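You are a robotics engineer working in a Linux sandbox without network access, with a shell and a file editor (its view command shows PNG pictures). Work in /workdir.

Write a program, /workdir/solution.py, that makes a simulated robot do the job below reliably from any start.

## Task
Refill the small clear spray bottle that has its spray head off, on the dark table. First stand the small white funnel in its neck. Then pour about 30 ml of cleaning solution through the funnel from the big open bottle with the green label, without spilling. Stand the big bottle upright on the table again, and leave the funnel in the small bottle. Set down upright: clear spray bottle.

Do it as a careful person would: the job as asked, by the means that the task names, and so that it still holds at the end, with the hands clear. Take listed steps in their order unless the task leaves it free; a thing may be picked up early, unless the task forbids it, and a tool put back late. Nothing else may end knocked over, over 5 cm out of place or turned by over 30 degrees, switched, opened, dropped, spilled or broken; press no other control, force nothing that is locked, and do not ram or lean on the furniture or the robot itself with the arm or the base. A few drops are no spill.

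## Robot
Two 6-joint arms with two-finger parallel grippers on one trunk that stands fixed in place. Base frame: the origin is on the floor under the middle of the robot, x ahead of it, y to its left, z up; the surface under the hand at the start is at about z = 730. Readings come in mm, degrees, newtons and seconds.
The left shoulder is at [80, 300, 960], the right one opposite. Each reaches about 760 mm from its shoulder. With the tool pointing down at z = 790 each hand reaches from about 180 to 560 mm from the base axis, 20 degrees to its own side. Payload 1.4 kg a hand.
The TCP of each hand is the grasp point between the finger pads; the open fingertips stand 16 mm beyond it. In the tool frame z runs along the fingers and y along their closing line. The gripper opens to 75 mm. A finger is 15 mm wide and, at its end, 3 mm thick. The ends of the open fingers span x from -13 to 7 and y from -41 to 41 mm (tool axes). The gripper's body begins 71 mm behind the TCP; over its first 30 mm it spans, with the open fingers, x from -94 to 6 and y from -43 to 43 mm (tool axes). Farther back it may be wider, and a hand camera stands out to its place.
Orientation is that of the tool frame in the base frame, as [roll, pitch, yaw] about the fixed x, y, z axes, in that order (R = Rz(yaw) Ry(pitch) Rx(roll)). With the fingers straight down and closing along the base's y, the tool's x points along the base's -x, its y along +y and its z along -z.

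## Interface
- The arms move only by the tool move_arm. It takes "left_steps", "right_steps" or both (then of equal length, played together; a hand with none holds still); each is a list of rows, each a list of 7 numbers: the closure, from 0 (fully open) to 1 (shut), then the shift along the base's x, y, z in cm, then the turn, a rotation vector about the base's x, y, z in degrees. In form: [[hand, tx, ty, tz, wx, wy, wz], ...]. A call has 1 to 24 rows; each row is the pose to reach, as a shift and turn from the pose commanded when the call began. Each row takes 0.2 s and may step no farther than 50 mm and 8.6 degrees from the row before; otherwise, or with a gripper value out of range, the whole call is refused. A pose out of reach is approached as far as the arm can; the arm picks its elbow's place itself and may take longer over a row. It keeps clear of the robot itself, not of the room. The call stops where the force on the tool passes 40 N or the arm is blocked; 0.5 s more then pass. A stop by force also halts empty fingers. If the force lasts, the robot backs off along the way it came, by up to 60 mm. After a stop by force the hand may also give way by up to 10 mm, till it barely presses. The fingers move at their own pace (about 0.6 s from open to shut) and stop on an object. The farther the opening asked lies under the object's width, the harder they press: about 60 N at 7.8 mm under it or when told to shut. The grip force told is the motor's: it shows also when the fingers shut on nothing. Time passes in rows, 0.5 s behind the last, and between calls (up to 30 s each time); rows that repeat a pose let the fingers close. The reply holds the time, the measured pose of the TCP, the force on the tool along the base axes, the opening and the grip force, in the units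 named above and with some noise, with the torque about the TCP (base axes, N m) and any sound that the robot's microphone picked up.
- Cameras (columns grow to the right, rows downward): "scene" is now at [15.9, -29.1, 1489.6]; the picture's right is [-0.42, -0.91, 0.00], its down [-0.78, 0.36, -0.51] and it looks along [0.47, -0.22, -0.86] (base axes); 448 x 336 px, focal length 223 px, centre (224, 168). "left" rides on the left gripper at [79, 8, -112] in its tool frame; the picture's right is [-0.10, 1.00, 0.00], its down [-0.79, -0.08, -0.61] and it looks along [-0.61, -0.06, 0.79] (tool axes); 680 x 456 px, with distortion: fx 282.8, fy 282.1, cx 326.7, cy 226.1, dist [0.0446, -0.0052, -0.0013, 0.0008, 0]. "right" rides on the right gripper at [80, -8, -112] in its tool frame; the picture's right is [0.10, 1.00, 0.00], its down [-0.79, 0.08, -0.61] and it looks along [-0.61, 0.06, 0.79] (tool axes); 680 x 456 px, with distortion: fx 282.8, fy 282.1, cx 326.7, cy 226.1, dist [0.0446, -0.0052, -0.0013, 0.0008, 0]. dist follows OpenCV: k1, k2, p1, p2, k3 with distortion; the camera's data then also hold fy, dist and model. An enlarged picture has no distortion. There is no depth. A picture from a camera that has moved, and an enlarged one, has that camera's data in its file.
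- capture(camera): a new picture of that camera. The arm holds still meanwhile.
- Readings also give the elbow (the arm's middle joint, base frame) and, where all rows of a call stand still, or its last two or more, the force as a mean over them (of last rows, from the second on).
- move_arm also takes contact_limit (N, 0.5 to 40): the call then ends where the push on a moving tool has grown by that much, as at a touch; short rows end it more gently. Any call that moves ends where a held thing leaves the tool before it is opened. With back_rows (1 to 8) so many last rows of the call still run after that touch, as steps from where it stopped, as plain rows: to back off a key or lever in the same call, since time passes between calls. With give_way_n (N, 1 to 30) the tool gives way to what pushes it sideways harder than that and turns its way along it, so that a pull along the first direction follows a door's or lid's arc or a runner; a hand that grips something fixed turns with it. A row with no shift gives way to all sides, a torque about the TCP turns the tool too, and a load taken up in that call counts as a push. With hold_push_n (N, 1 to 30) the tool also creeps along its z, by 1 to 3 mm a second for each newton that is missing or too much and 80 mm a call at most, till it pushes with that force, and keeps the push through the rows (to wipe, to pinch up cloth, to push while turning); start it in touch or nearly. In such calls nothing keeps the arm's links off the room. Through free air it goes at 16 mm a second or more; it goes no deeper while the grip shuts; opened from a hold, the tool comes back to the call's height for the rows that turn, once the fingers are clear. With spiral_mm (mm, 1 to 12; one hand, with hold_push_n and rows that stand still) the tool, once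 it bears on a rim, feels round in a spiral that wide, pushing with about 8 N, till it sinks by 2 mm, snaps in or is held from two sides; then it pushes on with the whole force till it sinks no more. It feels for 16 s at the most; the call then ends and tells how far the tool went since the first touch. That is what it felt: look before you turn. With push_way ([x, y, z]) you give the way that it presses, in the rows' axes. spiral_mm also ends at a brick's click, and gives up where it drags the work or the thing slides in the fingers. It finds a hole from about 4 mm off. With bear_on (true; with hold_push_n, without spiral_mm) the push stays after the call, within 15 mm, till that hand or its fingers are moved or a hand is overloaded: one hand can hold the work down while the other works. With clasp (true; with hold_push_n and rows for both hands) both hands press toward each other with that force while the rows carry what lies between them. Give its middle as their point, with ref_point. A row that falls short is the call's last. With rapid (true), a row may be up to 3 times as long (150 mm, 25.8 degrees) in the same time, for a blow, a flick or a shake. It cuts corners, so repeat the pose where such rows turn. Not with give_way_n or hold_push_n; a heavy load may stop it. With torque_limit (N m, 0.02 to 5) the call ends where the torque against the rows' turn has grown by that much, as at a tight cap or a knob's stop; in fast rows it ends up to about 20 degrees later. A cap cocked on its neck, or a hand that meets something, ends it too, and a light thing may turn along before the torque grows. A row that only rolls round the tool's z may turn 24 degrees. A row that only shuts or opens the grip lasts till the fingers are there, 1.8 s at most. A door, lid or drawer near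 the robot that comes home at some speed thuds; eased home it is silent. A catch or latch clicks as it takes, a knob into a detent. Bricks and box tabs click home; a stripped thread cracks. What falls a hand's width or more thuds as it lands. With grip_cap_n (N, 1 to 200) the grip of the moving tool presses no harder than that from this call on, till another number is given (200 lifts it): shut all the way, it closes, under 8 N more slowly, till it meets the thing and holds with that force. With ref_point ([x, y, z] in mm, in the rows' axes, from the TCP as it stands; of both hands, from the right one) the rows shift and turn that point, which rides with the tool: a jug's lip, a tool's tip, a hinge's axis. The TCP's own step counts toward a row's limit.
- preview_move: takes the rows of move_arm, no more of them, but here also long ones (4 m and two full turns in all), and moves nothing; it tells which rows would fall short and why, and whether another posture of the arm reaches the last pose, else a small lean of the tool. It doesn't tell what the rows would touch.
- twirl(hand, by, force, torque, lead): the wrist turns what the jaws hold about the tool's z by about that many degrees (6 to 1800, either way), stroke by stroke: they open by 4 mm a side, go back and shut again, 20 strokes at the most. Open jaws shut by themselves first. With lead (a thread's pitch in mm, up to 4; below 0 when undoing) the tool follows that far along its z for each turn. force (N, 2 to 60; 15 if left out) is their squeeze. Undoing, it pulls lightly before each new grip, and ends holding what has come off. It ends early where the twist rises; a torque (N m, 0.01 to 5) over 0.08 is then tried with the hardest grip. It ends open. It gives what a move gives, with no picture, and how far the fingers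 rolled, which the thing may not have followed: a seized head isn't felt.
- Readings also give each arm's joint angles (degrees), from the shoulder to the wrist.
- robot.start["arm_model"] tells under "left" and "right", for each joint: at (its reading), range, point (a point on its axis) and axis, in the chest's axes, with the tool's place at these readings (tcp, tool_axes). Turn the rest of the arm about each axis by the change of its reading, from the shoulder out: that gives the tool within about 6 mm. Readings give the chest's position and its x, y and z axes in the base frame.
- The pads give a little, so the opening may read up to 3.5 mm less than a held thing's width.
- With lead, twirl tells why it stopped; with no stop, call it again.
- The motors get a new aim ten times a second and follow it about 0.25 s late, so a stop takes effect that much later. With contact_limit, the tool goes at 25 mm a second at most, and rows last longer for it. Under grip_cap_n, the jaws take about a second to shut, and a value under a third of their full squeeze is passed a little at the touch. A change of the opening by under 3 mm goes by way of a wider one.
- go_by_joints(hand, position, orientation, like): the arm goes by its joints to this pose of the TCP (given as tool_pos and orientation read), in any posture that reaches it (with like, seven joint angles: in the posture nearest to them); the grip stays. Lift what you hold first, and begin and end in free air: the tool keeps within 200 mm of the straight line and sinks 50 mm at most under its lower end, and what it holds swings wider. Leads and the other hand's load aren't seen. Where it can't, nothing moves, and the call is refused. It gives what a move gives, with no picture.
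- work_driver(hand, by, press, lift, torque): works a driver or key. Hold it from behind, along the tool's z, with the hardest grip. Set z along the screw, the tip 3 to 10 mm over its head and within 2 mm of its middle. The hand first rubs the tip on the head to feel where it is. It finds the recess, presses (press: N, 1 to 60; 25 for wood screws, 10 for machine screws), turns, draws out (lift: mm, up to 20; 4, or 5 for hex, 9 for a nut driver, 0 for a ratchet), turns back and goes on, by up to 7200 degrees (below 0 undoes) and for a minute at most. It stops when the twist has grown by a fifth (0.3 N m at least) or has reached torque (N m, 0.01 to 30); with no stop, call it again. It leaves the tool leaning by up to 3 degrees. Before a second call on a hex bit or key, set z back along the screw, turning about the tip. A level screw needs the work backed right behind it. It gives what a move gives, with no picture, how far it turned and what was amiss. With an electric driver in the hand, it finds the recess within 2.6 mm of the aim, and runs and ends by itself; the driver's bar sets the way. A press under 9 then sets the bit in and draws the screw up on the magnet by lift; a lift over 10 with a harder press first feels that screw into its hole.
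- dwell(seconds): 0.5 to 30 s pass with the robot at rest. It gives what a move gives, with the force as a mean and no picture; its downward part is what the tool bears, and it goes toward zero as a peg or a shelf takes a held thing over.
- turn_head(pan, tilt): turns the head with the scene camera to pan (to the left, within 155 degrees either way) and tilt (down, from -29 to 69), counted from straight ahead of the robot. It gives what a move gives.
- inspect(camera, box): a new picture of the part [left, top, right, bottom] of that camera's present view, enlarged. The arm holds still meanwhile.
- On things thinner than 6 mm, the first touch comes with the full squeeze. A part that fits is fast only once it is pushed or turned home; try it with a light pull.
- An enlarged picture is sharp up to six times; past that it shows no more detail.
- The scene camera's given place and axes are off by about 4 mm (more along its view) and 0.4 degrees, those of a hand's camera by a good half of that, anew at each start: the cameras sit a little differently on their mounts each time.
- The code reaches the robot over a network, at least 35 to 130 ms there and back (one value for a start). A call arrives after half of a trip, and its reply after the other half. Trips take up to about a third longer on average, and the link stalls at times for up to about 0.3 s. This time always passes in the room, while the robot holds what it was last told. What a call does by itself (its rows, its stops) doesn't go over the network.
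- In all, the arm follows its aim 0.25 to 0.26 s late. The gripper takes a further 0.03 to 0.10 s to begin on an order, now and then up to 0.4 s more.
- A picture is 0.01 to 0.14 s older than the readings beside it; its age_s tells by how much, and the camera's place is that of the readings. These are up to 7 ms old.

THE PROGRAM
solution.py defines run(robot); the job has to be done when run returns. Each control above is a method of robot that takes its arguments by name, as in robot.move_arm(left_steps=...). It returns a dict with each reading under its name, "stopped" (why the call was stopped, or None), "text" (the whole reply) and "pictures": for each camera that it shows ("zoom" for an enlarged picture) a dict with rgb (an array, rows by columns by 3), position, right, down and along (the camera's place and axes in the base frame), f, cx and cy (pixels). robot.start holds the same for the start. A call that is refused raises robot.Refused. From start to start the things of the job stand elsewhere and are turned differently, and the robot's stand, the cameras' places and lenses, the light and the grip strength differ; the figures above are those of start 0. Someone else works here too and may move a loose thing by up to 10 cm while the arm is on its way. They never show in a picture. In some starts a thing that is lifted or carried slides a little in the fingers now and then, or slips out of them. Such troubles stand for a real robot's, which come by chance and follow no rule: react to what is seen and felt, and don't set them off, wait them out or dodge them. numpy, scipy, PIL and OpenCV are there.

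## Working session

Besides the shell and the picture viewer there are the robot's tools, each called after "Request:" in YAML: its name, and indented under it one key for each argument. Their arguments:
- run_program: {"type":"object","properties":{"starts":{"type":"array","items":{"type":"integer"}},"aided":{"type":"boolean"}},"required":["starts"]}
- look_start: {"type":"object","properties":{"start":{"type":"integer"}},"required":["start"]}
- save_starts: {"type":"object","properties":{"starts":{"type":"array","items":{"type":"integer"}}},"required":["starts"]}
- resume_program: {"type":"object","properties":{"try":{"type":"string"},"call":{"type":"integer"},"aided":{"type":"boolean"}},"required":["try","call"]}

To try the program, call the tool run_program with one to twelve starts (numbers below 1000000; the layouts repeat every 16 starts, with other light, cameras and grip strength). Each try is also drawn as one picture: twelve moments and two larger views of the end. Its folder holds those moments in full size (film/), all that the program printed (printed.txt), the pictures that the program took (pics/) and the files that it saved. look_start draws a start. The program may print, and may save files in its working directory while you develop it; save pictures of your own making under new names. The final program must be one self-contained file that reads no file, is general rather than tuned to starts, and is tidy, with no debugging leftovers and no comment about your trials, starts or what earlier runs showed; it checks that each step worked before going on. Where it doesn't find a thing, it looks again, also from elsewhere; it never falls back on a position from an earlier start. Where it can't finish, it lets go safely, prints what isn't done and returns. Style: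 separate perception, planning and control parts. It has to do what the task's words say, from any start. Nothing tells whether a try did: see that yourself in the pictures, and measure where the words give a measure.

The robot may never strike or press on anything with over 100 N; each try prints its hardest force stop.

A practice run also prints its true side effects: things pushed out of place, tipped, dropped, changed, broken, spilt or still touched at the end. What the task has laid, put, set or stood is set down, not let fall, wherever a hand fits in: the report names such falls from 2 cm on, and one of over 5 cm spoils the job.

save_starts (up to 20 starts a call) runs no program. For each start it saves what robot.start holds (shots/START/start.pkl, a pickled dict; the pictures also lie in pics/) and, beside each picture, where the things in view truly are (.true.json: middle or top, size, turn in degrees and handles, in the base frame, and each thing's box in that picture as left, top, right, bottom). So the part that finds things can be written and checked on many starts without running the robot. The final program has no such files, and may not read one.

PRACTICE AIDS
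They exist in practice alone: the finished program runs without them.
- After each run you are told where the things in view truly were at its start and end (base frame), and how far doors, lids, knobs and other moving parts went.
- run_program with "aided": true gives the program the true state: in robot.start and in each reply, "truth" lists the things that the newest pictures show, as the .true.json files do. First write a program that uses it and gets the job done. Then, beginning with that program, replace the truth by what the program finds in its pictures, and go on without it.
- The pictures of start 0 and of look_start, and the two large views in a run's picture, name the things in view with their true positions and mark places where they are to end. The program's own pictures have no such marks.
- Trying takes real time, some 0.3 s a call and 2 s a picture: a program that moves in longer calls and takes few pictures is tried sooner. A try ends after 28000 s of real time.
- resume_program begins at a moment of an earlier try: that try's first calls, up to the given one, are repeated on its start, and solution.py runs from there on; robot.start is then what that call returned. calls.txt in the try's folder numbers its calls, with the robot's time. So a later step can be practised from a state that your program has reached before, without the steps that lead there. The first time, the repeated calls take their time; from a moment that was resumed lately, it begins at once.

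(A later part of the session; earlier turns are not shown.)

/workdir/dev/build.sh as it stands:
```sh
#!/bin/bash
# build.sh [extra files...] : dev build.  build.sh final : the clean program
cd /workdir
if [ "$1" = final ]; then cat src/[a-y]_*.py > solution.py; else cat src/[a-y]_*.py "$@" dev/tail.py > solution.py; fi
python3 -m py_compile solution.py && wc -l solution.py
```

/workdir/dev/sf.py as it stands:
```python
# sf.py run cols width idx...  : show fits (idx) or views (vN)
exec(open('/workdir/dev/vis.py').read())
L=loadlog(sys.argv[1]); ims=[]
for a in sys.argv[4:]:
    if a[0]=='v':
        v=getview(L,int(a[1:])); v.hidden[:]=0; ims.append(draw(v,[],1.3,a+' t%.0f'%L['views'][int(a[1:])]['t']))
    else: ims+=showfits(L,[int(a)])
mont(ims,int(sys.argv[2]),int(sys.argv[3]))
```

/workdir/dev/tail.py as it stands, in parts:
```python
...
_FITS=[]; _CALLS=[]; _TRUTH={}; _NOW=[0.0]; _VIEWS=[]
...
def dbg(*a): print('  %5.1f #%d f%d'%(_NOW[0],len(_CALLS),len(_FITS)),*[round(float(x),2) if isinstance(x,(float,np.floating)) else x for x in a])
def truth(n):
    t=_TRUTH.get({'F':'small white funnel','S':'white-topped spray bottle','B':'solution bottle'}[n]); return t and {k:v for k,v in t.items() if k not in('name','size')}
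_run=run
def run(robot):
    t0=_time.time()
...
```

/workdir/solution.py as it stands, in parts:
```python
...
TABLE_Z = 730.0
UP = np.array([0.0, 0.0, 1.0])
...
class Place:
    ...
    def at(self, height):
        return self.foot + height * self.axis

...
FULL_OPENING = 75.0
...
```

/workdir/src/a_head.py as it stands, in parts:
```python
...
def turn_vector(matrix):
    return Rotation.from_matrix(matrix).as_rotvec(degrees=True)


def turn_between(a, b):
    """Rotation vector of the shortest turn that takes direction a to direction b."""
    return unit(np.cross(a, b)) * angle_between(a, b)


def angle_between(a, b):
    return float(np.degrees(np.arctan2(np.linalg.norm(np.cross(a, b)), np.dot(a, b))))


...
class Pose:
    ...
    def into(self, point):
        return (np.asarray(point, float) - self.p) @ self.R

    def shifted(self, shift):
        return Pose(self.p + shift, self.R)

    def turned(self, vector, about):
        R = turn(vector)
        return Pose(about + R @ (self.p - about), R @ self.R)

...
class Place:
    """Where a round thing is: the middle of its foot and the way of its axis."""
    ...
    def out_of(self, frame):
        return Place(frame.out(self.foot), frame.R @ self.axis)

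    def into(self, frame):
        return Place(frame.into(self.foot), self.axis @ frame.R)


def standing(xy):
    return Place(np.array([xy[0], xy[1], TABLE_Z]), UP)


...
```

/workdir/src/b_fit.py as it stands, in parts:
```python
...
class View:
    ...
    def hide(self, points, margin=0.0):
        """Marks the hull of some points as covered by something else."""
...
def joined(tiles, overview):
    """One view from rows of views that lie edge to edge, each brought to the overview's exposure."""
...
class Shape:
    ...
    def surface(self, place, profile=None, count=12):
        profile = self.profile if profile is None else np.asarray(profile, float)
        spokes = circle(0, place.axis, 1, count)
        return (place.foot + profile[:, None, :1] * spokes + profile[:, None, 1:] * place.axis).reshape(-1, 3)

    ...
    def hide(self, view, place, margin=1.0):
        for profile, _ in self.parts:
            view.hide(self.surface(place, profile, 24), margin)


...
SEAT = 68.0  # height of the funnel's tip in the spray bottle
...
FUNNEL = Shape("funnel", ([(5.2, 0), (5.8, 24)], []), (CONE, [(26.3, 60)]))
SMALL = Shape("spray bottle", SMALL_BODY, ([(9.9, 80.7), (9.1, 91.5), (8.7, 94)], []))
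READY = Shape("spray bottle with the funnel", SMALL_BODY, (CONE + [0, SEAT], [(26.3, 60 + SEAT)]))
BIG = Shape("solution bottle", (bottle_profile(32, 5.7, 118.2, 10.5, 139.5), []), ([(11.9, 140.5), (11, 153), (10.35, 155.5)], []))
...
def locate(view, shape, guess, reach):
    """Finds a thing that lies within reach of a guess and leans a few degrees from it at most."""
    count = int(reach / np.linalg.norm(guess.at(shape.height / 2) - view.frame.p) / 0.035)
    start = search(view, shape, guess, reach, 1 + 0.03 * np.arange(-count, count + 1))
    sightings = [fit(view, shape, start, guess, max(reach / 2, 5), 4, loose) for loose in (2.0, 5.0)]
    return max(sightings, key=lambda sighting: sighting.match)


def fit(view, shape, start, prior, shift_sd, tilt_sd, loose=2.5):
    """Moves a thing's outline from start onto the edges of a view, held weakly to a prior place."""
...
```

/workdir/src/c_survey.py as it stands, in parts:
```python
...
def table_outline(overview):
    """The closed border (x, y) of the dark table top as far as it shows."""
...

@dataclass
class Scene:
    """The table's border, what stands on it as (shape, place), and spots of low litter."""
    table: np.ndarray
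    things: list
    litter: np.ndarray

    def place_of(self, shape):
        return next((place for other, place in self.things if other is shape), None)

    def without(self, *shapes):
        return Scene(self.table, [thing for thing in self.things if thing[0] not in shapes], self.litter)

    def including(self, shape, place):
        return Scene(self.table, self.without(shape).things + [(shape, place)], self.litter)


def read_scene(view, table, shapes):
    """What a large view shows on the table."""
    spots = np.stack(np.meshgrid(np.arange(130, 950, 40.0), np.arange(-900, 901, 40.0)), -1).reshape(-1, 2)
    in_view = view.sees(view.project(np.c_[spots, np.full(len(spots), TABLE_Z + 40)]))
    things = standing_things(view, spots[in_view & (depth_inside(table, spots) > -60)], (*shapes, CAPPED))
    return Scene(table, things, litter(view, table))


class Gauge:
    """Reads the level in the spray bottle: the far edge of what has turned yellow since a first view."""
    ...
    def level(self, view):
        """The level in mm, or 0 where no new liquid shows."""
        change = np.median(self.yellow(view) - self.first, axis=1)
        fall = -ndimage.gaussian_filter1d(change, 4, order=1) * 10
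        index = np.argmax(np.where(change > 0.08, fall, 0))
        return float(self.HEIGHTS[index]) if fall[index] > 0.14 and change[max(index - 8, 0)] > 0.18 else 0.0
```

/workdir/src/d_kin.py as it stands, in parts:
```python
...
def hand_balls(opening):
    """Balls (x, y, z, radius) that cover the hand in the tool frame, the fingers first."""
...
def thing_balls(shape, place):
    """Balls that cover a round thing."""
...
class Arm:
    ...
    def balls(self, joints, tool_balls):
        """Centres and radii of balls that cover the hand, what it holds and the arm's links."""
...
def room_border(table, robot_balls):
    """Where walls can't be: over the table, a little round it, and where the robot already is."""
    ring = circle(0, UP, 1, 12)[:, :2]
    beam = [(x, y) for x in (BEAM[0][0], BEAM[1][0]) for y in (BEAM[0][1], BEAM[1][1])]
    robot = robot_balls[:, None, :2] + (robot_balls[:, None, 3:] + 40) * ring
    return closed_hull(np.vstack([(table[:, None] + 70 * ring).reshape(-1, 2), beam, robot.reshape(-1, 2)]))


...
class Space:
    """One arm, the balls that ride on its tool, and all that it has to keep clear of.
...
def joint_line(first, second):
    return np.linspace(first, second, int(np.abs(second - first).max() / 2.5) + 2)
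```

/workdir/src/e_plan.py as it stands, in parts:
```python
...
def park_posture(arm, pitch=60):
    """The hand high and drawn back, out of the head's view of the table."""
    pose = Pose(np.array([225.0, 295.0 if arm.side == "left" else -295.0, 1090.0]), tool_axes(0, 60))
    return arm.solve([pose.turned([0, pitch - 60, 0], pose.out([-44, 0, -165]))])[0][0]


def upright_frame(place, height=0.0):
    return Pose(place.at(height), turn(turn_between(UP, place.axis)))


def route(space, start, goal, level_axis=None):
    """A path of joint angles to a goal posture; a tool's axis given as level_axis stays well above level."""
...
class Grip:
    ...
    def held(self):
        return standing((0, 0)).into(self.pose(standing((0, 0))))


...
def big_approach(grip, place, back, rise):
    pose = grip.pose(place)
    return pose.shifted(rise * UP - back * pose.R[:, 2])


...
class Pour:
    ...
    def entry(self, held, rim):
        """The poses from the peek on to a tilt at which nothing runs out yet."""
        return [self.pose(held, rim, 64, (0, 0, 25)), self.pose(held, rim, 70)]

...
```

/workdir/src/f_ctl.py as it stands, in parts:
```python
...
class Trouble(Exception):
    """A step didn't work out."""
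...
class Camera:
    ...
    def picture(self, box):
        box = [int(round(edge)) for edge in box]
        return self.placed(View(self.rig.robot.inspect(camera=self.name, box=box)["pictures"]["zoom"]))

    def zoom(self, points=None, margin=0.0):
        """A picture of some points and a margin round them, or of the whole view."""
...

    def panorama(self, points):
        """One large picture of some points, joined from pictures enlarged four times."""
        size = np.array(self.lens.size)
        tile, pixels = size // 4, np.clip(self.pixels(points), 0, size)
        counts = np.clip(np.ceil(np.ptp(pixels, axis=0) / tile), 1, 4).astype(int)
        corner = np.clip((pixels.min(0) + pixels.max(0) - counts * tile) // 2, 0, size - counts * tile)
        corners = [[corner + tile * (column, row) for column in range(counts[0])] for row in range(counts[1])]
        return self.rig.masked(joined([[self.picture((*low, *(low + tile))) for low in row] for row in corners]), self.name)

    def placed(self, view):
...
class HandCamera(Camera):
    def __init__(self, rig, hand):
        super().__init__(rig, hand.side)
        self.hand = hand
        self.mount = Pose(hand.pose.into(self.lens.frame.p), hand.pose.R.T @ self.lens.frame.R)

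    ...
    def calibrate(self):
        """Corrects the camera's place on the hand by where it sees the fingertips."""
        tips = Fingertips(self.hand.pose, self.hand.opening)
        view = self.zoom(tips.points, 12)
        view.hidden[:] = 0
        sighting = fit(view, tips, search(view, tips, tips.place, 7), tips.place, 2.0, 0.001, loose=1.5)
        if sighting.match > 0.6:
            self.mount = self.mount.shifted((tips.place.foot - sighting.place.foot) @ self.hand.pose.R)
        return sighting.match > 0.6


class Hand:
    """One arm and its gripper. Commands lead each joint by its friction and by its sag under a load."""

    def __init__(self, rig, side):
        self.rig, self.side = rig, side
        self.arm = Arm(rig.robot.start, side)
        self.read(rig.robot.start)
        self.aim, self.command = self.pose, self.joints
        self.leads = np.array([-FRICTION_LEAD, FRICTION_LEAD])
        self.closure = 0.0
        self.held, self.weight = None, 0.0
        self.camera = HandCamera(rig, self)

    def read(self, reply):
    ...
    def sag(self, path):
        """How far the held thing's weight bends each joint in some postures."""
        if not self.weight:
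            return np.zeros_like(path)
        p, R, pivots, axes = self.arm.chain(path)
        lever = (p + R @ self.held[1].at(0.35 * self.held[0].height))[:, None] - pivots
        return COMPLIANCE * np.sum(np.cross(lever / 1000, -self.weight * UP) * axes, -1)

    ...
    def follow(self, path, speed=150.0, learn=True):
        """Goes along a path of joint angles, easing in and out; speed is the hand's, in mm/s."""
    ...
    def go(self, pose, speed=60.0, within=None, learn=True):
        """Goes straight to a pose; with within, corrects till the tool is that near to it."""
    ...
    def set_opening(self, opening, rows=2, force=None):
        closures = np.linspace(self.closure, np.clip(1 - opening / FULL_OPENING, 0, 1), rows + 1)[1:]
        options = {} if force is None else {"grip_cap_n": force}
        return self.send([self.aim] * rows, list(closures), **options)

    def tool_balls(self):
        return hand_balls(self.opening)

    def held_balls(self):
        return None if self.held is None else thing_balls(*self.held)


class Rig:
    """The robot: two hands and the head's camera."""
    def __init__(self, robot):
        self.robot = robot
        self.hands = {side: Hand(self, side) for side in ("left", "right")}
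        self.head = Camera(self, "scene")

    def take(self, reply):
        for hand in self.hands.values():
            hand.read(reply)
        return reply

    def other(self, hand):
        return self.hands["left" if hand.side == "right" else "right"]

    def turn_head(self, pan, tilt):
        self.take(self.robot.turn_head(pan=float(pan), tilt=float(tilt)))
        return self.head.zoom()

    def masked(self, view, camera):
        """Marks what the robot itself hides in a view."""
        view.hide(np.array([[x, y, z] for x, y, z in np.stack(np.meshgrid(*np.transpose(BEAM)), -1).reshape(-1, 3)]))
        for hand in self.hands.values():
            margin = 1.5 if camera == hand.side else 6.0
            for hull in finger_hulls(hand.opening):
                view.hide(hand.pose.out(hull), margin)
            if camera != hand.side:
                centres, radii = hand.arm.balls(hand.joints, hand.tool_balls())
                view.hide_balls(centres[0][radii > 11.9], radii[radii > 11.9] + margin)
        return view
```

View /workdir/dev/m.png

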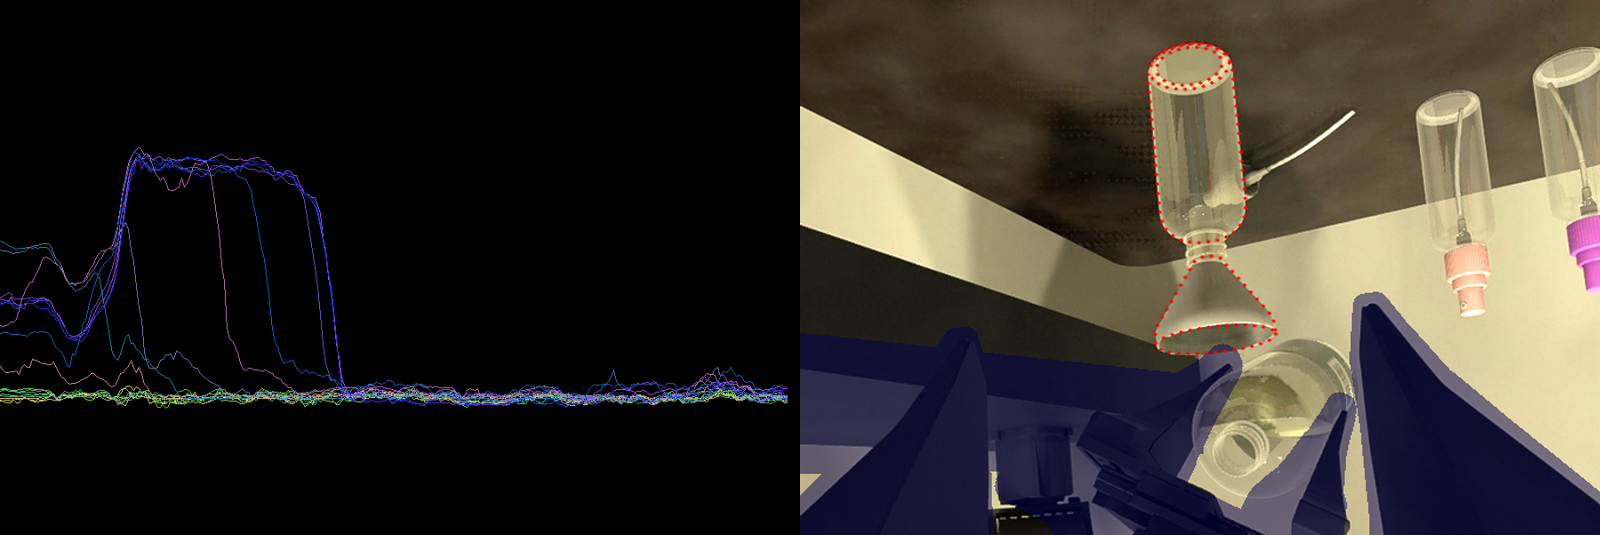

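```bash
cd /workdir && python3 - <<'E'
p='src/f_ctl.py'; s=open(p).read()
s=s.replace('''    def panorama(self, points):
        """One large picture of some points, joined from pictures enlarged four times."""''','''    def panorama(self, points, overview):
        """One large picture of some points, joined from pictures enlarged four times."""''')
s=s.replace('''        return self.rig.masked(joined([[self.picture((*low, *(low + tile))) for low in row] for row in corners]), self.name)
''','''        tiles = [[self.picture((*low, *(low + tile))) for low in row] for row in corners]
        return self.rig.masked(joined(tiles, overview), self.name)

    def sight(self, shape, guess, reach):
        """Where a thing is that should be within reach of a guess."""
        for _ in range(2):
            sighting = locate(self.zoom(shape.surface(guess), 0.8 * reach + 3), shape, guess, reach)
            if sighting.good:
                return sighting.place
            reach += 20
        raise Trouble(f"the {shape.name} isn't where it was")
''')
s=s.replace('''        self.hand = hand
        self.mount =''','''        self.hand, self.calibrated = hand, False
        self.mount =''')
s=s.replace('''        if sighting.match > 0.6:
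            self.mount = self.mount.shifted((tips.place.foot - sighting.place.foot) @ self.hand.pose.R)
        return sighting.match > 0.6
''','''        if sighting.match > 0.6:
            self.mount = self.mount.shifted((tips.place.foot - sighting.place.foot) @ self.hand.pose.R)
            self.calibrated = True
''')
s=s.replace('''class Hand:
    """One arm''','''@dataclass
class Load:
    """A held thing: its place in the tool's frame, the place that it was taken from, and its weight in N."""
    shape: Shape
    held: Place
    origin: Place
    weight: float = 0.0


class Hand:
    """One arm''')
s=s.replace("        self.held, self.weight = None, 0.0\n","        self.load = None\n")
s=s.replace('''        if not self.weight:
            return np.zeros_like(path)''','''        if self.load is None:
            return np.zeros_like(path)''')
s=s.replace("(p + R @ self.held[1].at(0.35 * self.held[0].height))","(p + R @ self.load.held.at(0.35 * self.load.shape.height))").replace("-self.weight * UP","-self.load.weight * UP")
s=s.replace('''    def tool_balls(self):
        return hand_balls(self.opening)

    def held_balls(self):
        return None if self.held is None else thing_balls(*self.held)
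''','''    def load_place(self):
        return self.load.held.out_of(self.pose)

    def holds(self):
        return self.load is not None and self.opening > 2 * self.load.shape.radius - 8

    def check_load(self, view=None):
        """Looks how the held thing lies in the fingers now. Returns its place."""
        shape, guess = self.load.shape, self.load_place()
        view = view or self.camera.zoom(shape.surface(guess), 10)
        sighting = max((fit(view, shape, guess, guess, 4, 6, loose) for loose in (2.5, 8.0)), key=lambda fitted: fitted.match)
        if not self.holds() or not sighting.good:
            raise Trouble(f"the {shape.name} isn't in the fingers as it should be")
        self.load.held = sighting.place.into(self.pose)
        return sighting.place

    def pose_for(self, place):
        """The tool's pose that brings the held thing to a place."""
        now = self.load_place()
        return self.pose.turned(turn_between(now.axis, place.axis), now.foot).shifted(place.foot - now.foot)
''')
s=s.replace("hand.arm.balls(hand.joints, hand.tool_balls())","hand.arm.balls(hand.joints, hand_balls(hand.opening))")
s=s.replace('''        return self.hands["left" if hand.side == "right" else "right"]''','''        return self.hands[OTHER[hand.side]]''')
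open(p,'w').write(s)
E
cat > src/g_job.py <<'E'


# ======================================================================================
# The job
# ======================================================================================

WANTED_ML = 30.0
FUNNEL_FORCE, BIG_FORCE = 12.0, 50.0
BIG_WEIGHT = 2.4
ATTEMPTS = 8


def millilitres(level):
    """What the spray bottle holds at a level."""
    return max(0.72 * (level - 3.0), 0.0)


class Job:
    def __init__(self, robot):
        self.robot, self.rig = robot, Rig(robot)
        self.hands = self.rig.hands
        self.scene = self.room = None
        self.poured = 0.0

    # ---- Looking round and getting about ----

    def raise_hands(self):
        for hand in self.hands.values():
            if hand.pose.p[2] < TABLE_Z + 220:
                hand.go(hand.pose.shifted(50 * UP), 150, learn=False)
            hand.follow(joint_line(hand.joints, park_posture(hand.arm))[1:], learn=False)

    def survey(self):
        """Finds the things of the job with the head's camera, turning the head if some are missing."""
        for pan, tilt in ((0, 69), (-30, 60), (30, 60), (0, 50)):
            overview = self.rig.turn_head(pan, tilt)
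            table = table_outline(overview) if self.scene is None else self.scene.table
            corners = np.array([[x, y, z] for x in (150, 850) for y in (-450, 450) for z in (TABLE_Z, TABLE_Z + 160)])
            self.scene = read_scene(self.rig.head.panorama(corners, overview), table, (FUNNEL, SMALL, READY, BIG))
            if self.room is None:
                self.room = room_border(table, np.vstack([self.body(hand) for hand in self.hands.values()]))
            found = {shape for shape, _ in self.scene.things}
            if BIG in found and (READY in found or {FUNNEL, SMALL} <= found):
                return
        raise Trouble("the funnel or a bottle can't be seen")

    def body(self, hand):
        return hand.arm.body(hand.joints, hand_balls(hand.opening))

    def space(self, hand):
        space = Space(hand.arm, self.scene, self.room, self.body(self.rig.other(hand)), hand_balls(hand.opening))
        if hand.load is None:
            return space
        return replace(space, scene=self.scene.without(hand.load.shape), held=thing_balls(hand.load.shape, hand.load.held))

    def plan(self, planner):
        return planner({side: self.space(hand) for side, hand in self.hands.items()},
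                       {side: hand.camera.mount.p for side, hand in self.hands.items()})

    def travel(self, hand, posture):
        level_axis = hand.load.held.axis if hand.load and hand.load.shape is BIG else None
        path = route(self.space(hand), hand.joints, posture, level_axis)
        if path is None:
            raise Trouble(f"the {hand.side} arm has no clear way")
        hand.follow(path[1:], 150 if level_axis is None else 100, learn=False)

    def park(self, hand):
        if np.abs(hand.joints - park_posture(hand.arm)).max() > 4:
            self.travel(hand, park_posture(hand.arm))

    def calibrate(self, hand):
        for pitch in (33, 20):
            if not hand.camera.calibrated:
                self.travel(hand, park_posture(hand.arm, pitch))
                hand.camera.calibrate()

    def sight(self, hand, shape, guess, reach):
        """Looks at a thing with a hand's camera. One that has been moved calls for a new plan."""
        place = hand.camera.sight(shape, guess, reach)
        if np.linalg.norm(place.foot[:2] - self.scene.place_of(shape).foot[:2]) > 35:
            raise Trouble(f"the {shape.name} has been moved")
        return place

    def grasp(self, hand, shape, place, force):
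        hand.set_opening(2 * shape.radius + 5, 2, force)
        hand.set_opening(2 * shape.radius - 14, 6)
        hand.load = Load(shape, place.into(hand.pose), place)
        hand.check_load()

    def release(self, hand):
        width, hand.load = 2 * hand.load.shape.radius, None
        hand.set_opening(min(width + 16, FULL_OPENING), 5)

    # ---- The funnel ----

    def seat_funnel(self):
        plan = self.plan(plan_seating)
        if plan is None:
            return self.shift_funnel()
        side, pick, seating = plan
        hand = self.hands[side]
        self.take_funnel(hand, pick)
        hand.go(hand.pose.shifted(25 * UP), 40, learn=False)
        hand.go(hand.pose.shifted(65 * UP), 90, learn=False)
        self.travel(hand, seating.posture)
        small = self.insert_funnel(hand)
        self.release(hand)
        hand.go(hand.pose.shifted(50 * small.axis), 50, learn=False)

    def shift_funnel(self):
        plan = self.plan(plan_funnel_shift)
        if plan is None:
            raise Trouble("no hand can bring the funnel to the spray bottle")
        side, pick, shift = plan
        hand = self.hands[side]
        self.take_funnel(hand, pick)
        origin, start = hand.load.origin, hand.pose
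        for step in (12 * UP, shift + 12 * UP):
            hand.go(start.shifted(step), 50)
        hand.load.origin = Place(origin.foot + shift, origin.axis)
        self.scene = self.scene.including(FUNNEL, standing(origin.foot + shift))
        self.set_down(hand)

    def take_funnel(self, hand, pick):
        self.calibrate(hand)
        self.travel(hand, pick.posture)
        funnel, reach = self.scene.place_of(FUNNEL), 40
        for rise in (55, 20, 0, 0, 0, 0):
            funnel, reach = self.sight(hand, FUNNEL, funnel, reach), 8
            pose = pick.how.pose(funnel)
            if np.linalg.norm(pose.p - hand.pose.p) < 1.6:
                break
            hand.go(pose.shifted(rise * funnel.axis), 70)
        self.grasp(hand, FUNNEL, funnel, FUNNEL_FORCE)

    def funnel_and_bottle(self, hand, small, reach):
        """The places of the held funnel and of the spray bottle below it, from one picture."""
        view = hand.camera.zoom(np.vstack([FUNNEL.surface(hand.load_place()), SMALL.surface(small)]), 0.8 * reach + 3)
        funnel = hand.check_load(view)
        FUNNEL.hide(view, funnel)
        sighting = locate(view, SMALL, small, reach)
        if not sighting.good:
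            raise Trouble("the spray bottle isn't where it was")
        return funnel, sighting.place

    def insert_funnel(self, hand):
        """Lowers the held funnel's spout into the neck. Returns the bottle's place."""
        funnel, small = self.funnel_and_bottle(hand, self.scene.place_of(SMALL), 40)
        for _ in range(3):
            for gap in (22, 8, 5, 5, 5, 5):
                hand.go(hand.pose_for(Place(small.at(SMALL.height + gap), small.axis)), 50)
                funnel, small = self.funnel_and_bottle(hand, small, 8)
                if gap < 10 and np.linalg.norm(np.cross(funnel.foot - small.foot, small.axis)) < 0.9:
                    break
            for height in (SMALL.height - 9, SEAT + 3):
                hand.go(hand.pose_for(Place(small.at(height), small.axis)), 25, learn=False)
                funnel, small = self.funnel_and_bottle(hand, small, 6)
                tip = upright_frame(small).into(funnel.foot)
                if tip[2] > SMALL.height - 4 or np.linalg.norm(tip[:2]) > 5:
                    break
            if tip[2] < SEAT + 10 and np.linalg.norm(tip[:2]) < 5:
                return small
            hand.go(hand.pose.shifted((SMALL.height + 15 - tip[2]) * small.axis), 40, learn=False)
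            funnel, small = self.funnel_and_bottle(hand, small, 12)
        raise Trouble("the funnel won't go into the neck")

    # ---- The pour ----

    def fill(self):
        plan = self.plan(plan_filling)
        if plan is None:
            raise Trouble("no hand can pour from the solution bottle")
        side, pick, pour, lookout = plan
        hand = self.hands[side]
        watcher = self.rig.other(hand)
        self.calibrate(hand)
        self.travel(watcher, lookout.posture)
        watched = self.sight(watcher, READY, self.scene.place_of(READY), 40)
        self.take_big(hand, pick)
        rim = self.bring_to_funnel(hand, pour)
        self.pour(hand, pour.how, rim, watcher, watched)
        self.leave_funnel(hand, pour.how, rim)
        self.travel(hand, pick.last_posture)
        self.set_down(hand)

    def take_big(self, hand, pick):
        self.travel(hand, pick.posture)
        big, reach = self.scene.place_of(BIG), 40
        for step in BIG_APPROACH[1:] + BIG_APPROACH[-1:] * 3:
            big, reach = self.sight(hand, BIG, big, reach), 10
            if np.linalg.norm(pick.how.pose(big).p - hand.pose.p) < 2.0:
                break
            hand.go(big_approach(pick.how, big, *step), 70)
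        self.grasp(hand, BIG, big, BIG_FORCE)
        hand.load.weight = BIG_WEIGHT
        for step, speed in zip(BIG_LIFT, (30, 70, 90)):
            hand.go(big_approach(pick.how, big, *step), speed, learn=False)
        hand.check_load()

    def bring_to_funnel(self, hand, pour):
        """Brings the bottle's lip over the funnel. Returns the funnel's rim as this hand finds it."""
        self.travel(hand, pour.posture)
        ready, reach = self.scene.place_of(READY), 40
        for _ in range(3):
            big = hand.check_load()
            view = hand.camera.zoom(READY.surface(ready), 0.8 * reach + 3)
            BIG.hide(view, big, 2.0)
            sighting = locate(view, READY, ready, reach)
            if not sighting.good:
                raise Trouble("the spray bottle isn't where it was")
            ready, reach = sighting.place, 10
            rim = upright_frame(ready, READY.height)
            peek = pour.how.peek(hand.load.held, rim)
            if np.linalg.norm(peek.p - hand.pose.p) < 6:
                break
            hand.go(peek, 50)
        for pose in pour.how.entry(hand.load.held, rim):
            hand.go(pose, 60)
        return rim

    def leave_funnel(self, hand, pour, rim):
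        for pose in (pour.entry(hand.load.held, rim)[0], pour.peek(hand.load.held, rim)):
            hand.go(pose, 60, learn=False)

    def pour(self, hand, pour, rim, watcher, watched):
        """Tips the bottle little by little, and back when the level and its rise tell that it is enough."""
        watched = self.sight(watcher, READY, watched, 10)
        points = SMALL.surface(watched)
        gauge = Gauge(watcher.camera.zoom(points, 8), watched)

        def measure():
            self.poured = max(self.poured, millilitres(gauge.level(watcher.camera.zoom(points, 8))))
            return self.rig.time, self.poured

        tilt = 70.0
        for _ in range(3):
            marks = [measure()]
            while tilt < 92:
                (then, before), (now, amount) = marks[max(len(marks) - 3, 0)], marks[-1]
                rate = (amount - before) / max(now - then, 0.5)
                if amount + 1.4 * rate >= WANTED_ML:
                    break
                if rate < np.clip((WANTED_ML - amount) / 6, 1.0, 2.5):
                    tilt += 0.5 if amount > 0 else 1.0
                hand.go(pour.pose(hand.load.held, rim, tilt), 30, learn=tilt < 76)
                marks.append(measure())
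            hand.go(pour.pose(hand.load.held, rim, tilt - 9), 150, learn=False)
            self.rig.wait(3.0)
            if measure()[1] > WANTED_ML - 2.5:
                return
            tilt -= 1.5
            hand.go(pour.pose(hand.load.held, rim, tilt), 20, learn=False)
        raise Trouble("too little runs out of the solution bottle")

    # ---- Letting go ----

    def set_down(self, hand):
        """Stands the held thing on the place that it is to have, lets go and draws back."""
        load = hand.load
        for gap in (40, 10) if (hand.load_place().foot - load.origin.foot) @ UP > 40 else (8,):
            hand.check_load()
            hand.go(hand.pose_for(Place(load.origin.at(gap), load.origin.axis)), 60)
        hand.check_load()
        for gap in (0, -2):
            hand.go(hand.pose_for(Place(load.origin.at(gap), load.origin.axis)), 20, learn=False)
            load.weight = 0.0
        self.release(hand)
        self.draw_back(hand)

    def draw_back(self, hand):
        """Takes an empty hand out from among the things: back along the fingers, then up."""
        hand.go(hand.pose.shifted(-45 * hand.pose.R[:, 2]), 50, learn=False)
        hand.go(hand.pose.shifted(-15 * hand.pose.R[:, 2] + 45 * UP), 90, learn=False)

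    def clear_hands(self):
        for hand in sorted(self.hands.values(), key=lambda hand: hand.pose.p[2]):
            if hand.opening < FULL_OPENING - 3:
                hand.set_opening(FULL_OPENING)
            self.park(hand)

    def work(self):
        self.raise_hands()
        for _ in range(ATTEMPTS):
            self.clear_hands()
            self.survey()
            if self.scene.place_of(READY) is None:
                self.seat_funnel()
            elif self.poured < WANTED_ML - 4:
                self.fill()
            else:
                print(f"Done: the funnel stands in the spray bottle, which holds {self.poured:.0f} ml.")
                return


def run(robot):
    Job(robot).work()
E
python3 - <<'E'
p='/workdir/src/f_ctl.py'; s=open(p).read()
s=s.replace('''        self.robot = robot
        self.hands =''','''        self.robot, self.time = robot, 0.0
        self.hands =''')
s=s.replace('''            hand.read(reply)
        return reply
''','''            hand.read(reply)
        self.time = float(reply["t"])
        return reply

    def wait(self, seconds):
        self.take(self.robot.dwell(seconds=seconds))
''')
open(p,'w').write(s)
E
python3 - <<'E'
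import pickle
L=pickle.load(open('/workdir/runs/012_start0/log.pkl','rb'))
for n,k,r in L['calls'][:5]: print(n,{a:(b if a!='text' else b[:300]) for a,b in r.items() if a!='truth'})
E
```

```text
move_arm {'stopped': None, 'text': 't: 268.9\nleft_tool_pos: [382.4, 113.1, 906.5]\nleft_orientation: [-179.3, 47.3, 68.0]\nleft_wrist_force: [-5.5, -1.1, -1.3]\nleft_ft_torque: [0.08, 0.01, 0.08]\nleft_opening: 75.1\nleft_grip_force: 0.0\nleft_joint angles: [15.9, 27.1, 0.0, 92.7, 67.8, 43.2, -99.8]\nleft_elbow: [192.4, 259.1, 1196.4]\nright_', 't': 268.9, 'left_tool_pos': [382.4, 113.1, 906.5], 'left_orientation': [-179.3, 47.3, 68.0], 'left_wrist_force': [-5.5, -1.1, -1.3], 'left_ft_torque': [0.08, 0.01, 0.08], 'left_opening': 75.1, 'left_grip_force': 0.0, 'left_joint angles': [15.9, 27.1, 0.0, 92.7, 67.8, 43.2, -99.8], 'left_elbow': [192.4, 259.1, 1196.4], 'right_tool_pos': [316.8, -139.1, 887.1], 'right_orientation': [-151.2, -11.2, -105.3], 'right_wrist_force': [-0.9, -3.1, -3.1], 'right_ft_torque': [0.13, 0.05, 0.05], 'right_opening': 61.5, 'right_grip_force': 27.0, 'right_joint angles': [51.6, 16.2, 0.0, 115.4, 46.2, 120.6, -26.5], 'right_elbow': [119.9, -225.9, 1212.4], "left joints allow a turn about the tool's z of": [10.0, -230.0], 'chest position': [-0.1, -0.1, 960.0], 'chest axes': [[1.0, 0.0, 0.0], [0.0, 1.0, 0.0], [0.0, 0.0, 1.0]], 'head pan, tilt': [-25.1, 59.0]}
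inspect {'stopped': None, 'text': '2.31 times; it has an f, cx and cy of its own', '2.31 times; it has an f, cx and cy of its own': ''}
move_arm {'stopped': None, 'text': 't: 270.7\nleft_tool_pos: [382.6, 113.0, 906.5]\nleft_orientation: [-179.4, 47.3, 67.9]\nleft_wrist_force: [-3.6, 0.4, -0.7]\nleft_ft_torque: [0.06, -0.04, 0.0]\nleft_opening: 75.1\nleft_grip_force: 0.1\nleft_joint angles: [15.9, 27.1, 0.0, 92.7, 67.7, 43.2, -99.7]\nleft_elbow: [192.4, 259.1, 1196.4]\nright_t', 't': 270.7, 'left_tool_pos': [382.6, 113.0, 906.5], 'left_orientation': [-179.4, 47.3, 67.9], 'left_wrist_force': [-3.6, 0.4, -0.7], 'left_ft_torque': [0.06, -0.04, 0.0], 'left_opening': 75.1, 'left_grip_force': 0.1, 'left_joint angles': [15.9, 27.1, 0.0, 92.7, 67.7, 43.2, -99.7], 'left_elbow': [192.4, 259.1, 1196.4], 'right_tool_pos': [314.4, -135.4, 881.0], 'right_orientation': [-152.0, -10.8, -106.5], 'right_wrist_force': [-0.8, -3.3, -2.4], 'right_ft_torque': [0.07, 0.02, 0.04], 'right_opening': 61.5, 'right_grip_force': 26.1, 'right_joint angles': [51.9, 17.6, 0.0, 114.6, 46.4, 119.8, -24.7], 'right_elbow': [122.0, -220.3, 1210.8], "right joints allow a turn about the tool's z of": [150.0, -90.0], 'chest position': [-0.1, -0.1, 960.0], 'chest axes': [[1.0, 0.0, 0.0], [0.0, 1.0, 0.0], [0.0, 0.0, 1.0]], 'head pan, tilt': [-25.1, 59.0]}
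move_arm {'stopped': None, 'text': 't: 273.1\nleft_tool_pos: [382.7, 113.1, 906.6]\nleft_orientation: [-179.4, 47.3, 67.9]\nleft_wrist_force: [-2.8, -0.3, -1.2]\nleft_ft_torque: [0.07, -0.04, 0.05]\nleft_opening: 75.1\nleft_grip_force: 0.1\nleft_joint angles: [15.9, 27.1, 0.0, 92.7, 67.7, 43.2, -99.7]\nleft_elbow: [192.4, 259.1, 1196.4]\nright', 't': 273.1, 'left_tool_pos': [382.7, 113.1, 906.6], 'left_orientation': [-179.4, 47.3, 67.9], 'left_wrist_force': [-2.8, -0.3, -1.2], 'left_ft_torque': [0.07, -0.04, 0.05], 'left_opening': 75.1, 'left_grip_force': 0.1, 'left_joint angles': [15.9, 27.1, 0.0, 92.7, 67.7, 43.2, -99.7], 'left_elbow': [192.4, 259.1, 1196.4], 'right_tool_pos': [314.8, -139.7, 882.0], 'right_orientation': [-151.6, -14.1, -106.2], 'right_wrist_force': [-1.2, -2.6, -3.4], 'right_ft_torque': [0.12, 0.01, -0.05], 'right_opening': 61.5, 'right_grip_force': 26.5, 'right_joint angles': [52.1, 19.4, 0.0, 113.2, 48.9, 121.4, -24.8], 'right_elbow': [127.5, -218.1, 1210.8], "right joints allow a turn about the tool's z of": [150.0, -90.0], 'chest position': [-0.1, -0.1, 960.0], 'chest axes': [[1.0, 0.0, 0.0], [0.0, 1.0, 0.0], [0.0, 0.0, 1.0]], 'head pan, tilt': [-25.1, 59.0]}
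inspect {'stopped': None, 'text': '2.31 times; it has an f, cx and cy of its own', '2.31 times; it has an f, cx and cy of its own': ''}
```

```bash
cd /workdir && python3 - <<'E'
p='dev/tail.py'; s=open(p).read()
s=s.replace("_run=run\n",'''def _tr(n):
    t=truth(n); return '' if not t else '%s%s t%d'%(n,[int(x) for x in t['centre']],t['tilt'])
def _wrap(cls,name,after):
    f=getattr(cls,name)
    def g(self,*a,**k):
        r=f(self,*a,**k); after(self,r,*a,**k); return r
    setattr(cls,name,g)
def _pl(p): return '%s %s'%(p.foot,np.degrees(p.axis[:2]))
def _sm(): return 's%.2f m%.2f'%(_FITS[-1]['seen'],max(f['match'] for f in _FITS[-2:]))
_K={'funnel':'F','solution bottle':'B'}
_wrap(Job,'survey',lambda s,r: dbg('survey',[(a.name,b.foot[:2].round().tolist()) for a,b in s.scene.things]))
_wrap(Camera,'sight',lambda s,r,shape,*a: dbg('sight',s.name,shape.name,_pl(r),_sm(),_tr(_K.get(shape.name,'S'))))
_wrap(Hand,'check_load',lambda s,r,*a: dbg('held',s.load.held.at(57 if s.load.shape is FUNNEL else 78),np.degrees(s.load.held.axis),_sm(),'open',s.opening,s.grip_force,'| at',r.at(s.load.shape.height/2),'t%.1f'%angle_between(r.axis,UP),_tr(_K[s.load.shape.name])))
_wrap(Job,'funnel_and_bottle',lambda s,r,*a: dbg('tip',upright_frame(r[1],94).into(r[0].foot),'small',_pl(r[1]),_sm(),_tr('S')))
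_wrap(Hand,'go',lambda s,r,pose,*a,**k: dbg('   go err',s.pose.p-pose.p,turn_vector(s.pose.R@pose.R.T)))
_wrap(Gauge,'level',lambda s,r,v: dbg('level',r,_tr('B')))
_wrap(Job,'bring_to_funnel',lambda s,r,h,p: dbg('rim',r.p,np.degrees(r.R[:2,2]),_tr('F'),'centre-rim',h.load_place().at(78)-r.p))
_wrap(HandCamera,'calibrate',lambda s,r: dbg('calibrate',s.calibrated,s.mount.p,_sm()))
_wrap(Job,'travel',lambda s,r,h,q: dbg('travel',h.side,h.pose.p,'lag',h.joints-q))
def _how(c):
    if not isinstance(c,Choice): return c
    return '%.0f %s'%(c.score,c.how if not isinstance(c.how,tuple) else c.how[2])
_wrap(Job,'plan',lambda s,r,f: dbg('plan',r and [_how(c) for c in r]))
_run=run
''')
open(p,'w').write(s)
E
dev/build.sh
```

```text
1610 solution.py
```

Request:
run_program:
  starts: [8]
  aided: true

```text
start 8: the program ran to its end; ended at 92 s after 69 calls; force stops 0; side effects: none; picture: runs/016_start8/film.png
truly, at the start (base frame, mm): small white funnel middle [262.0, 12.0, 760.0], turned 65.0 degrees; white-topped spray bottle middle [416.0, -78.0, 777.0], turned 13.0 degrees; solution bottle middle [683.0, -223.0, 808.0], turned 38.0 degrees; dark table top [600.0, 292.0, 730.0], turned 180.0 degrees; white spray button middle [427.0, -220.0, 741.0], slid to -0.0 (shut 0.0, open 5.0); pink spray button middle [533.0, -146.0, 837.0], slid to -0.0 (shut 0.0, open 5.0); white spray head middle [458.0, -214.0, 740.0], turned 102.0 degrees; pink spray head middle [533.0, -146.0, 805.0], turned -140.0 degrees; pink-topped spray bottle middle [533.0, -146.0, 776.0], turned -140.0 degrees; dip tube of the white head middle [507.0, -200.0, 736.0], turned to 0.2 degrees (shut -32.0, open 32.0); purple spray button middle [589.0, -137.0,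 837.0], slid to -0.0 (shut 0.0, open 5.0); dip tube of the pink head middle [536.0, -144.0, 756.0], turned to -0.1 degrees (shut -32.0, open 32.0); purple spray head middle [589.0, -137.0, 805.0], turned -30.0 degrees; purple-topped spray bottle middle [589.0, -137.0, 776.0], turned -30.0 degrees; dip tube of the purple head middle [585.0, -139.0, 756.0], turned to -0.1 degrees (shut -32.0, open 32.0); blue spray button middle [470.0, 650.0, 837.0], slid to -0.0 (shut 0.0, open 5.0)
truly, at the end (base frame, mm): small white funnel middle [416.0, -78.0, 828.0], turned 19.0 degrees; white-topped spray bottle middle [416.0, -78.0, 777.0], turned 13.0 degrees; solution bottle middle [683.0, -223.0, 808.0], turned 38.0 degrees; dark table top [600.0, 292.0, 730.0], turned 180.0 degrees; purple spray button middle [589.0, -137.0, 837.0], slid to -0.0 (shut 0.0, open 5.0); pink spray button middle [533.0, -146.0, 837.0], slid to -0.0 (shut 0.0, open 5.0); purple spray head middle [589.0, -137.0, 805.0], turned -30.0 degrees; pink spray head middle [533.0, -146.0, 805.0], turned -140.0 degrees; purple-topped spray bottle middle [589.0, -137.0, 776.0], turned -30.0 degrees; pink-topped spray bottle middle [533.0, -146.0, 776.0], turned -140.0 degrees; dip tube of the purple head middle [585.0, -139.0, 756.0], turned to -0.1 degrees (shut -32.0, open 32.0); dip tube of the pink head middle [536.0, -144.0, 756.0], turned to -0.1 degrees (shut -32.0, open 32.0); dip tube of the white head middle [507.0, -200.0, 736.0], turned to 0.2 degrees (shut -32.0, open 32.0); white spray head middle [458.0, -214.0, 740.0], turned 102.0 degrees; white spray button middle [427.0, -220.0, 741.0], slid to -0.0 (shut 0.0, open 5.0); folded duster middle [699.0, 485.0, 741.0]
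truly, parts that move: white spray button slides from 0 (shut) to 5 (open) mm: -0 at the start, -0 to -0 on the way, -0 at the end; pink spray button slides from 0 (shut) to 5 (open) mm: -0 at the start, -0 to -0 on the way, -0 at the end; dip tube of the white head turns from -32 (shut) to 32 (open) degrees: 0.2 at the start, 0.2 to 0.2 on the way, 0.2 at the end; purple spray button slides from 0 (shut) to 5 (open) mm: -0 at the start, -0 to -0 on the way, -0 at the end; dip tube of the pink head turns from -32 (shut) to 32 (open) degrees: -0.1 at the start, -0.1 to -0.1 on the way, -0.1 at the end; dip tube of the purple head turns from -32 (shut) to 32 (open) degrees: -0.1 at the start, -0.1 to -0.1 on the way, -0.1 at the end; blue spray button slides from 0 (shut) to 5 (open) mm: -0 at the start, -0 to -0 on the way, -0 at the end; flip lid of the solution bottle turns from 0 (shut) to 150 (open) degrees: -0 at the start, -0 to -0 on the way, -0 at the end
2.5 -0.1  0.6] [-20.6  -0.7 -53.4] s0.74 m0.89 open 49.8 8.3 | at [418.4 -83.8 859.5] t3.3 F[416, -78, 864] t1
   49.0 #41 f50 tip [0.5 0.2 9. ] small [410.1 -86.2 726.8] [3.4 1. ] s0.96 m0.92 S[416, -78, 777] t0
   51.2 #42 f50    go err [ 0.3  1.1 -0.1] [ 0.  -0.4  0.2]
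   51.2 #43 f52 held [-2.4 -0.2  0.3] [-20.6  -1.  -53.5] s0.75 m0.82 open 49.8 7.9 | at [417.2 -83.1 841.7] t3.2 F[416, -79, 845] t1
   51.2 #43 f54 tip [ 0.2 -0.4 -9.4] small [410.5 -84.3 727.3] [3.3 0.9] s0.96 m0.92 S[416, -78, 777] t0
   53.2 #44 f54    go err [0.6 0.8 1. ] [ 0.3 -0.2  0.1]
   53.2 #45 f56 held [-2.5 -0.1  0.6] [-20.7  -0.7 -53.4] s0.75 m0.79 open 49.8 8.8 | at [417.  -81.8 828.9] t3.2 F[416, -78, 833] t1
   53.2 #45 f58 tip [  0.9   0.8 -21.8] small [410.4 -84.3 726.9] [3.3 0.9] s0.91 m0.92 S[416, -78, 777] t0
   57.2 #47 f58    go err [ 1.1 -0.6 -1.7] [-0.1 -0.3  0.1]
   62.1 #49 f58 travel right [ 226.4 -295.8 1091.5] lag [ 0.1 -0.5  0.1 -0.6  0.5  0.4]
   63.1 #63 f81 survey [('solution bottle', [679.0, -226.0]), ('capped bottle', [529.0, -149.0]), ('spray bottle with the funnel', [412.0, -80.0]), ('capped bottle', [585.0, -140.0])]
   63.1 #63 f81 plan ['right', '21 Grip(yaw=np.int64(10), pitch=25, height=78, pad=(-3, 0, 0))', '26 Pour(yaw=np.int64(-60), skew=-15)', '29 [514.  300.8 913.6]']
   86.4 #65 f81 travel left [471.  172.9 894.8] lag [-0.1 -0.4  0.4 -0.1  0.2  0.1]
   86.4 #66 f83 sight left spray bottle with the funnel [408.4 -67.  725.2] [-0.  -0.2] s1.00 m0.82 S[416, -78, 777] t0
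   91.4 #67 f83 travel right [ 614.1 -237.9  945.2] lag [ 0.  -0.3  0.2  0.1  0.1  0.1]
Traceback (most recent call last):
  File "solution.py", line 1607, in run
    try: _run(_Proxy(robot))
         ~~~~^^^^^^^^^^^^^^^
  File "solution.py", line 1543, in run
    Job(robot).work()
    ~~~~~~~~~~~~~~~^^
  File "solution.py", line 1536, in work
    self.fill()
    ~~~~~~~~~^^
  File "solution.py", line 1426, in fill
    self.take_big(hand, pick)
    ~~~~~~~~~~~~~^^^^^^^^^^^^
  File "solution.py", line 1437, in take_big
    big, reach = self.sight(hand, BIG, big, reach), 10
                 ~~~~~~~~~~^^^^^^^^^^^^^^^^^^^^^^^
  File "solution.py", line 1326, in sight
    place = hand.camera.sight(shape, guess, reach)
  File "solution.py", line 1586, in g
    r=f(self,*a,**k); after(self,r,*a,**k); return r
  File "solution.py", line 1059, in sight
    raise Trouble(f"the {shape.name} isn't where it was")
<run_path>.Trouble: the solution bottle isn't where it was

real 196 cpu 35
```

```bash
cd /workdir && cut -c1-200 runs/016_start8/printed.txt | head -60; python3 dev/sf.py 16 3 620 81 82 83 84 85 86
```

```text
    6.3 #16 f23 survey [('spray bottle', [412.0, -80.0]), ('solution bottle', [679.0, -226.0]), ('capped bottle', [529.0, -149.0]), ('funnel', [260.0, 10.0]), ('capped bottle', [585.0, -140.0])]
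    6.3 #16 f23 plan ['right', '27 Grip(yaw=np.int64(75), pitch=70, height=57.0, pad=(-4, 0, 0))', '27 Grip(yaw=np.int64(30), pitch=70, height=57.0, pad=(-4, 0, 0))']
   22.2 #17 f23 travel right [ 293.7 -295.9 1128.3] lag [ 0.3 -0.4  0.2  0.   0.8  0.2]
   22.2 #18 f24 calibrate True [  75.6   -9.3 -111.1] s1.00 m0.95
   27.2 #19 f24 travel right [258.9   7.  895. ] lag [ 0.   0.2 -0.2  0.2  0.   0.2]
   27.2 #20 f26 sight right funnel [257.7  -0.8 727.1] [2.7 1.9] s1.00 m0.94 F[262, 12, 760] t0
   29.2 #21 f26    go err [-0.  -0.2 -0.6] [-0.2 -0.1  0.2]
   29.2 #22 f28 sight right funnel [260.6   0.4 727.5] [3. 2.] s1.00 m0.94 F[262, 12, 760] t0
   30.8 #23 f28    go err [ 0.1 -0.6 -0.1] [-0.1  0.4 -0.2]
   30.8 #24 f30 sight right funnel [262.1   1.8 728.1] [3.  1.9] s1.00 m0.85 F[262, 12, 760] t0
   32.2 #25 f30    go err [-0.6 -0.   1.2] [-0.1  0.   0. ]
   32.2 #26 f32 sight right funnel [262.    2.7 727.6] [2.9 2. ] s1.00 m0.86 F[262, 12, 760] t0
   33.4 #27 f32    go err [-0.5 -1.  -0.7] [-0.   0.2  0. ]
   33.4 #28 f34 sight right funnel [261.9   2.9 727.9] [3.  1.9] s1.00 m0.84 F[262, 12, 760] t0
   34.6 #29 f34    go err [0.8 1.1 0.1] [ 0.1 -0.1  0.1]
   34.6 #30 f36 sight right funnel [261.7   3.3 728.5] [3.  1.9] s1.00 m0.84 F[262, 12, 760] t0
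   38.1 #33 f38 held [-2.2 -0.1 -0. ] [-19.5  -0.6 -53.9] s0.73 m0.89 open 49.8 9.0 | at [264.4   4.4 758.3] t3.7 F[263, 12, 760] t1
   39.9 #34 f38    go err [ 0.3 -0.1 -0.8] [ 0.2 -0.1 -0. ]
   41.6 #35 f38    go err [ 0.3  1.5 -1.7] [-0.  -0.   0.1]
   45.3 #36 f38 travel right [412.4 -80.7 925.9] lag [-0.1  0.4 -0.7 -0.2 -0.1 -0.4]
   45.3 #37 f40 held [-2.6 -0.   0.5] [-20.5  -0.7 -53.5] s0.74 m0.87 open 49.8 8.2 | at [414.4 -79.2 899.3] t0.8 F[411, -73, 904] t4
   45.3 #37 f42 tip [-2.8  6.2 49. ] small [408.8 -87.6 726.6] [3.2 1. ] s0.72 m0.87 S[416, -78, 777] t0
   47.5 #38 f42    go err [-0.7  0.5 -1.8] [0.  0.1 0.1]
   47.5 #39 f44 held [-2.6 -0.1  0.6] [-20.5  -0.7 -53.5] s0.74 m0.88 open 49.8 8.8 | at [416.2 -84.8 870.5] t3.5 F[414, -79, 875] t1
   47.5 #39 f46 tip [-1.9 -0.7 20.3] small [409.6 -86.5 726.4] [3.4 1. ] s0.99 m0.90 S[416, -78, 777] t0
   49.0 #40 f46    go err [1.  0.5 1.4] [ 0.2 -0.3 -0. ]
   49.0 #41 f48 held [-2.5 -0.1  0.6] [-20.6  -0.7 -53.4] s0.74 m0.89 open 49.8 8.3 | at [418.4 -83.8 859.5] t3.3 F[416, -78, 864] t1
   49.0 #41 f50 tip [0.5 0.2 9. ] small [410.1 -86.2 726.8] [3.4 1. ] s0.96 m0.92 S[416, -78, 777] t0
   51.2 #42 f50    go err [ 0.3  1.1 -0.1] [ 0.  -0.4  0.2]
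   51.2 #43 f52 held [-2.4 -0.2  0.3] [-20.6  -1.  -53.5] s0.75 m0.82 open 49.8 7.9 | at [417.2 -83.1 841.7] t3.2 F[416, -79, 845] t1
   51.2 #43 f54 tip [ 0.2 -0.4 -9.4] small [410.5 -84.3 727.3] [3.3 0.9] s0.96 m0.92 S[416, -78, 777] t0
   53.2 #44 f54    go err [0.6 0.8 1. ] [ 0.3 -0.2  0.1]
   53.2 #45 f56 held [-2.5 -0.1  0.6] [-20.7  -0.7 -53.4] s0.75 m0.79 open 49.8 8.8 | at [417.  -81.8 828.9] t3.2 F[416, -78, 833] t1
   53.2 #45 f58 tip [  0.9   0.8 -21.8] small [410.4 -84.3 726.9] [3.3 0.9] s0.91 m0.92 S[416, -78, 777] t0
   57.2 #47 f58    go err [ 1.1 -0.6 -1.7] [-0.1 -0.3  0.1]
   62.1 #49 f58 travel right [ 226.4 -295.8 1091.5] lag [ 0.1 -0.5  0.1 -0.6  0.5  0.4]
   63.1 #63 f81 survey [('solution bottle', [679.0, -226.0]), ('capped bottle', [529.0, -149.0]), ('spray bottle with the funnel', [412.0, -80.0]), ('capped bottle', [585.0, -140.0])]
   63.1 #63 f81 plan ['right', '21 Grip(yaw=np.int64(10), pitch=25, height=78, pad=(-3, 0, 0))', '26 Pour(yaw=np.int64(-60), skew=-15)', '29 [514.  300.8 913.6]']
   86.4 #65 f81 travel left [471.  172.9 894.8] lag [-0.1 -0.4  0.4 -0.1  0.2  0.1]
   86.4 #66 f83 sight left spray bottle with the funnel [408.4 -67.  725.2] [-0.  -0.2] s1.00 m0.82 S[416, -78, 777] t0
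   91.4 #67 f83 travel right [ 614.1 -237.9  945.2] lag [ 0.  -0.3  0.2  0.1  0.1  0.1]
Traceback (most recent call last):
  File "solution.py", line 1607, in run
    try: _run(_Proxy(robot))
         ~~~~^^^^^^^^^^^^^^^
  File "solution.py", line 1543, in run
    Job(robot).work()
    ~~~~~~~~~~~~~~~^^
  File "solution.py", line 1536, in work
    self.fill()
    ~~~~~~~~~^^
  File "solution.py", line 1426, in fill
    self.take_big(hand, pick)
    ~~~~~~~~~~~~~^^^^^^^^^^^^
  File "solution.py", line 1437, in take_big
    big, reach = self.sight(hand, BIG, big, reach), 10
                 ~~~~~~~~~~^^^^^^^^^^^^^^^^^^^^^^^
  File "solution.py", line 1326, in sight
    place = hand.camera.sight(shape, guess, reach)
  File "solution.py", line 1586, in g
```

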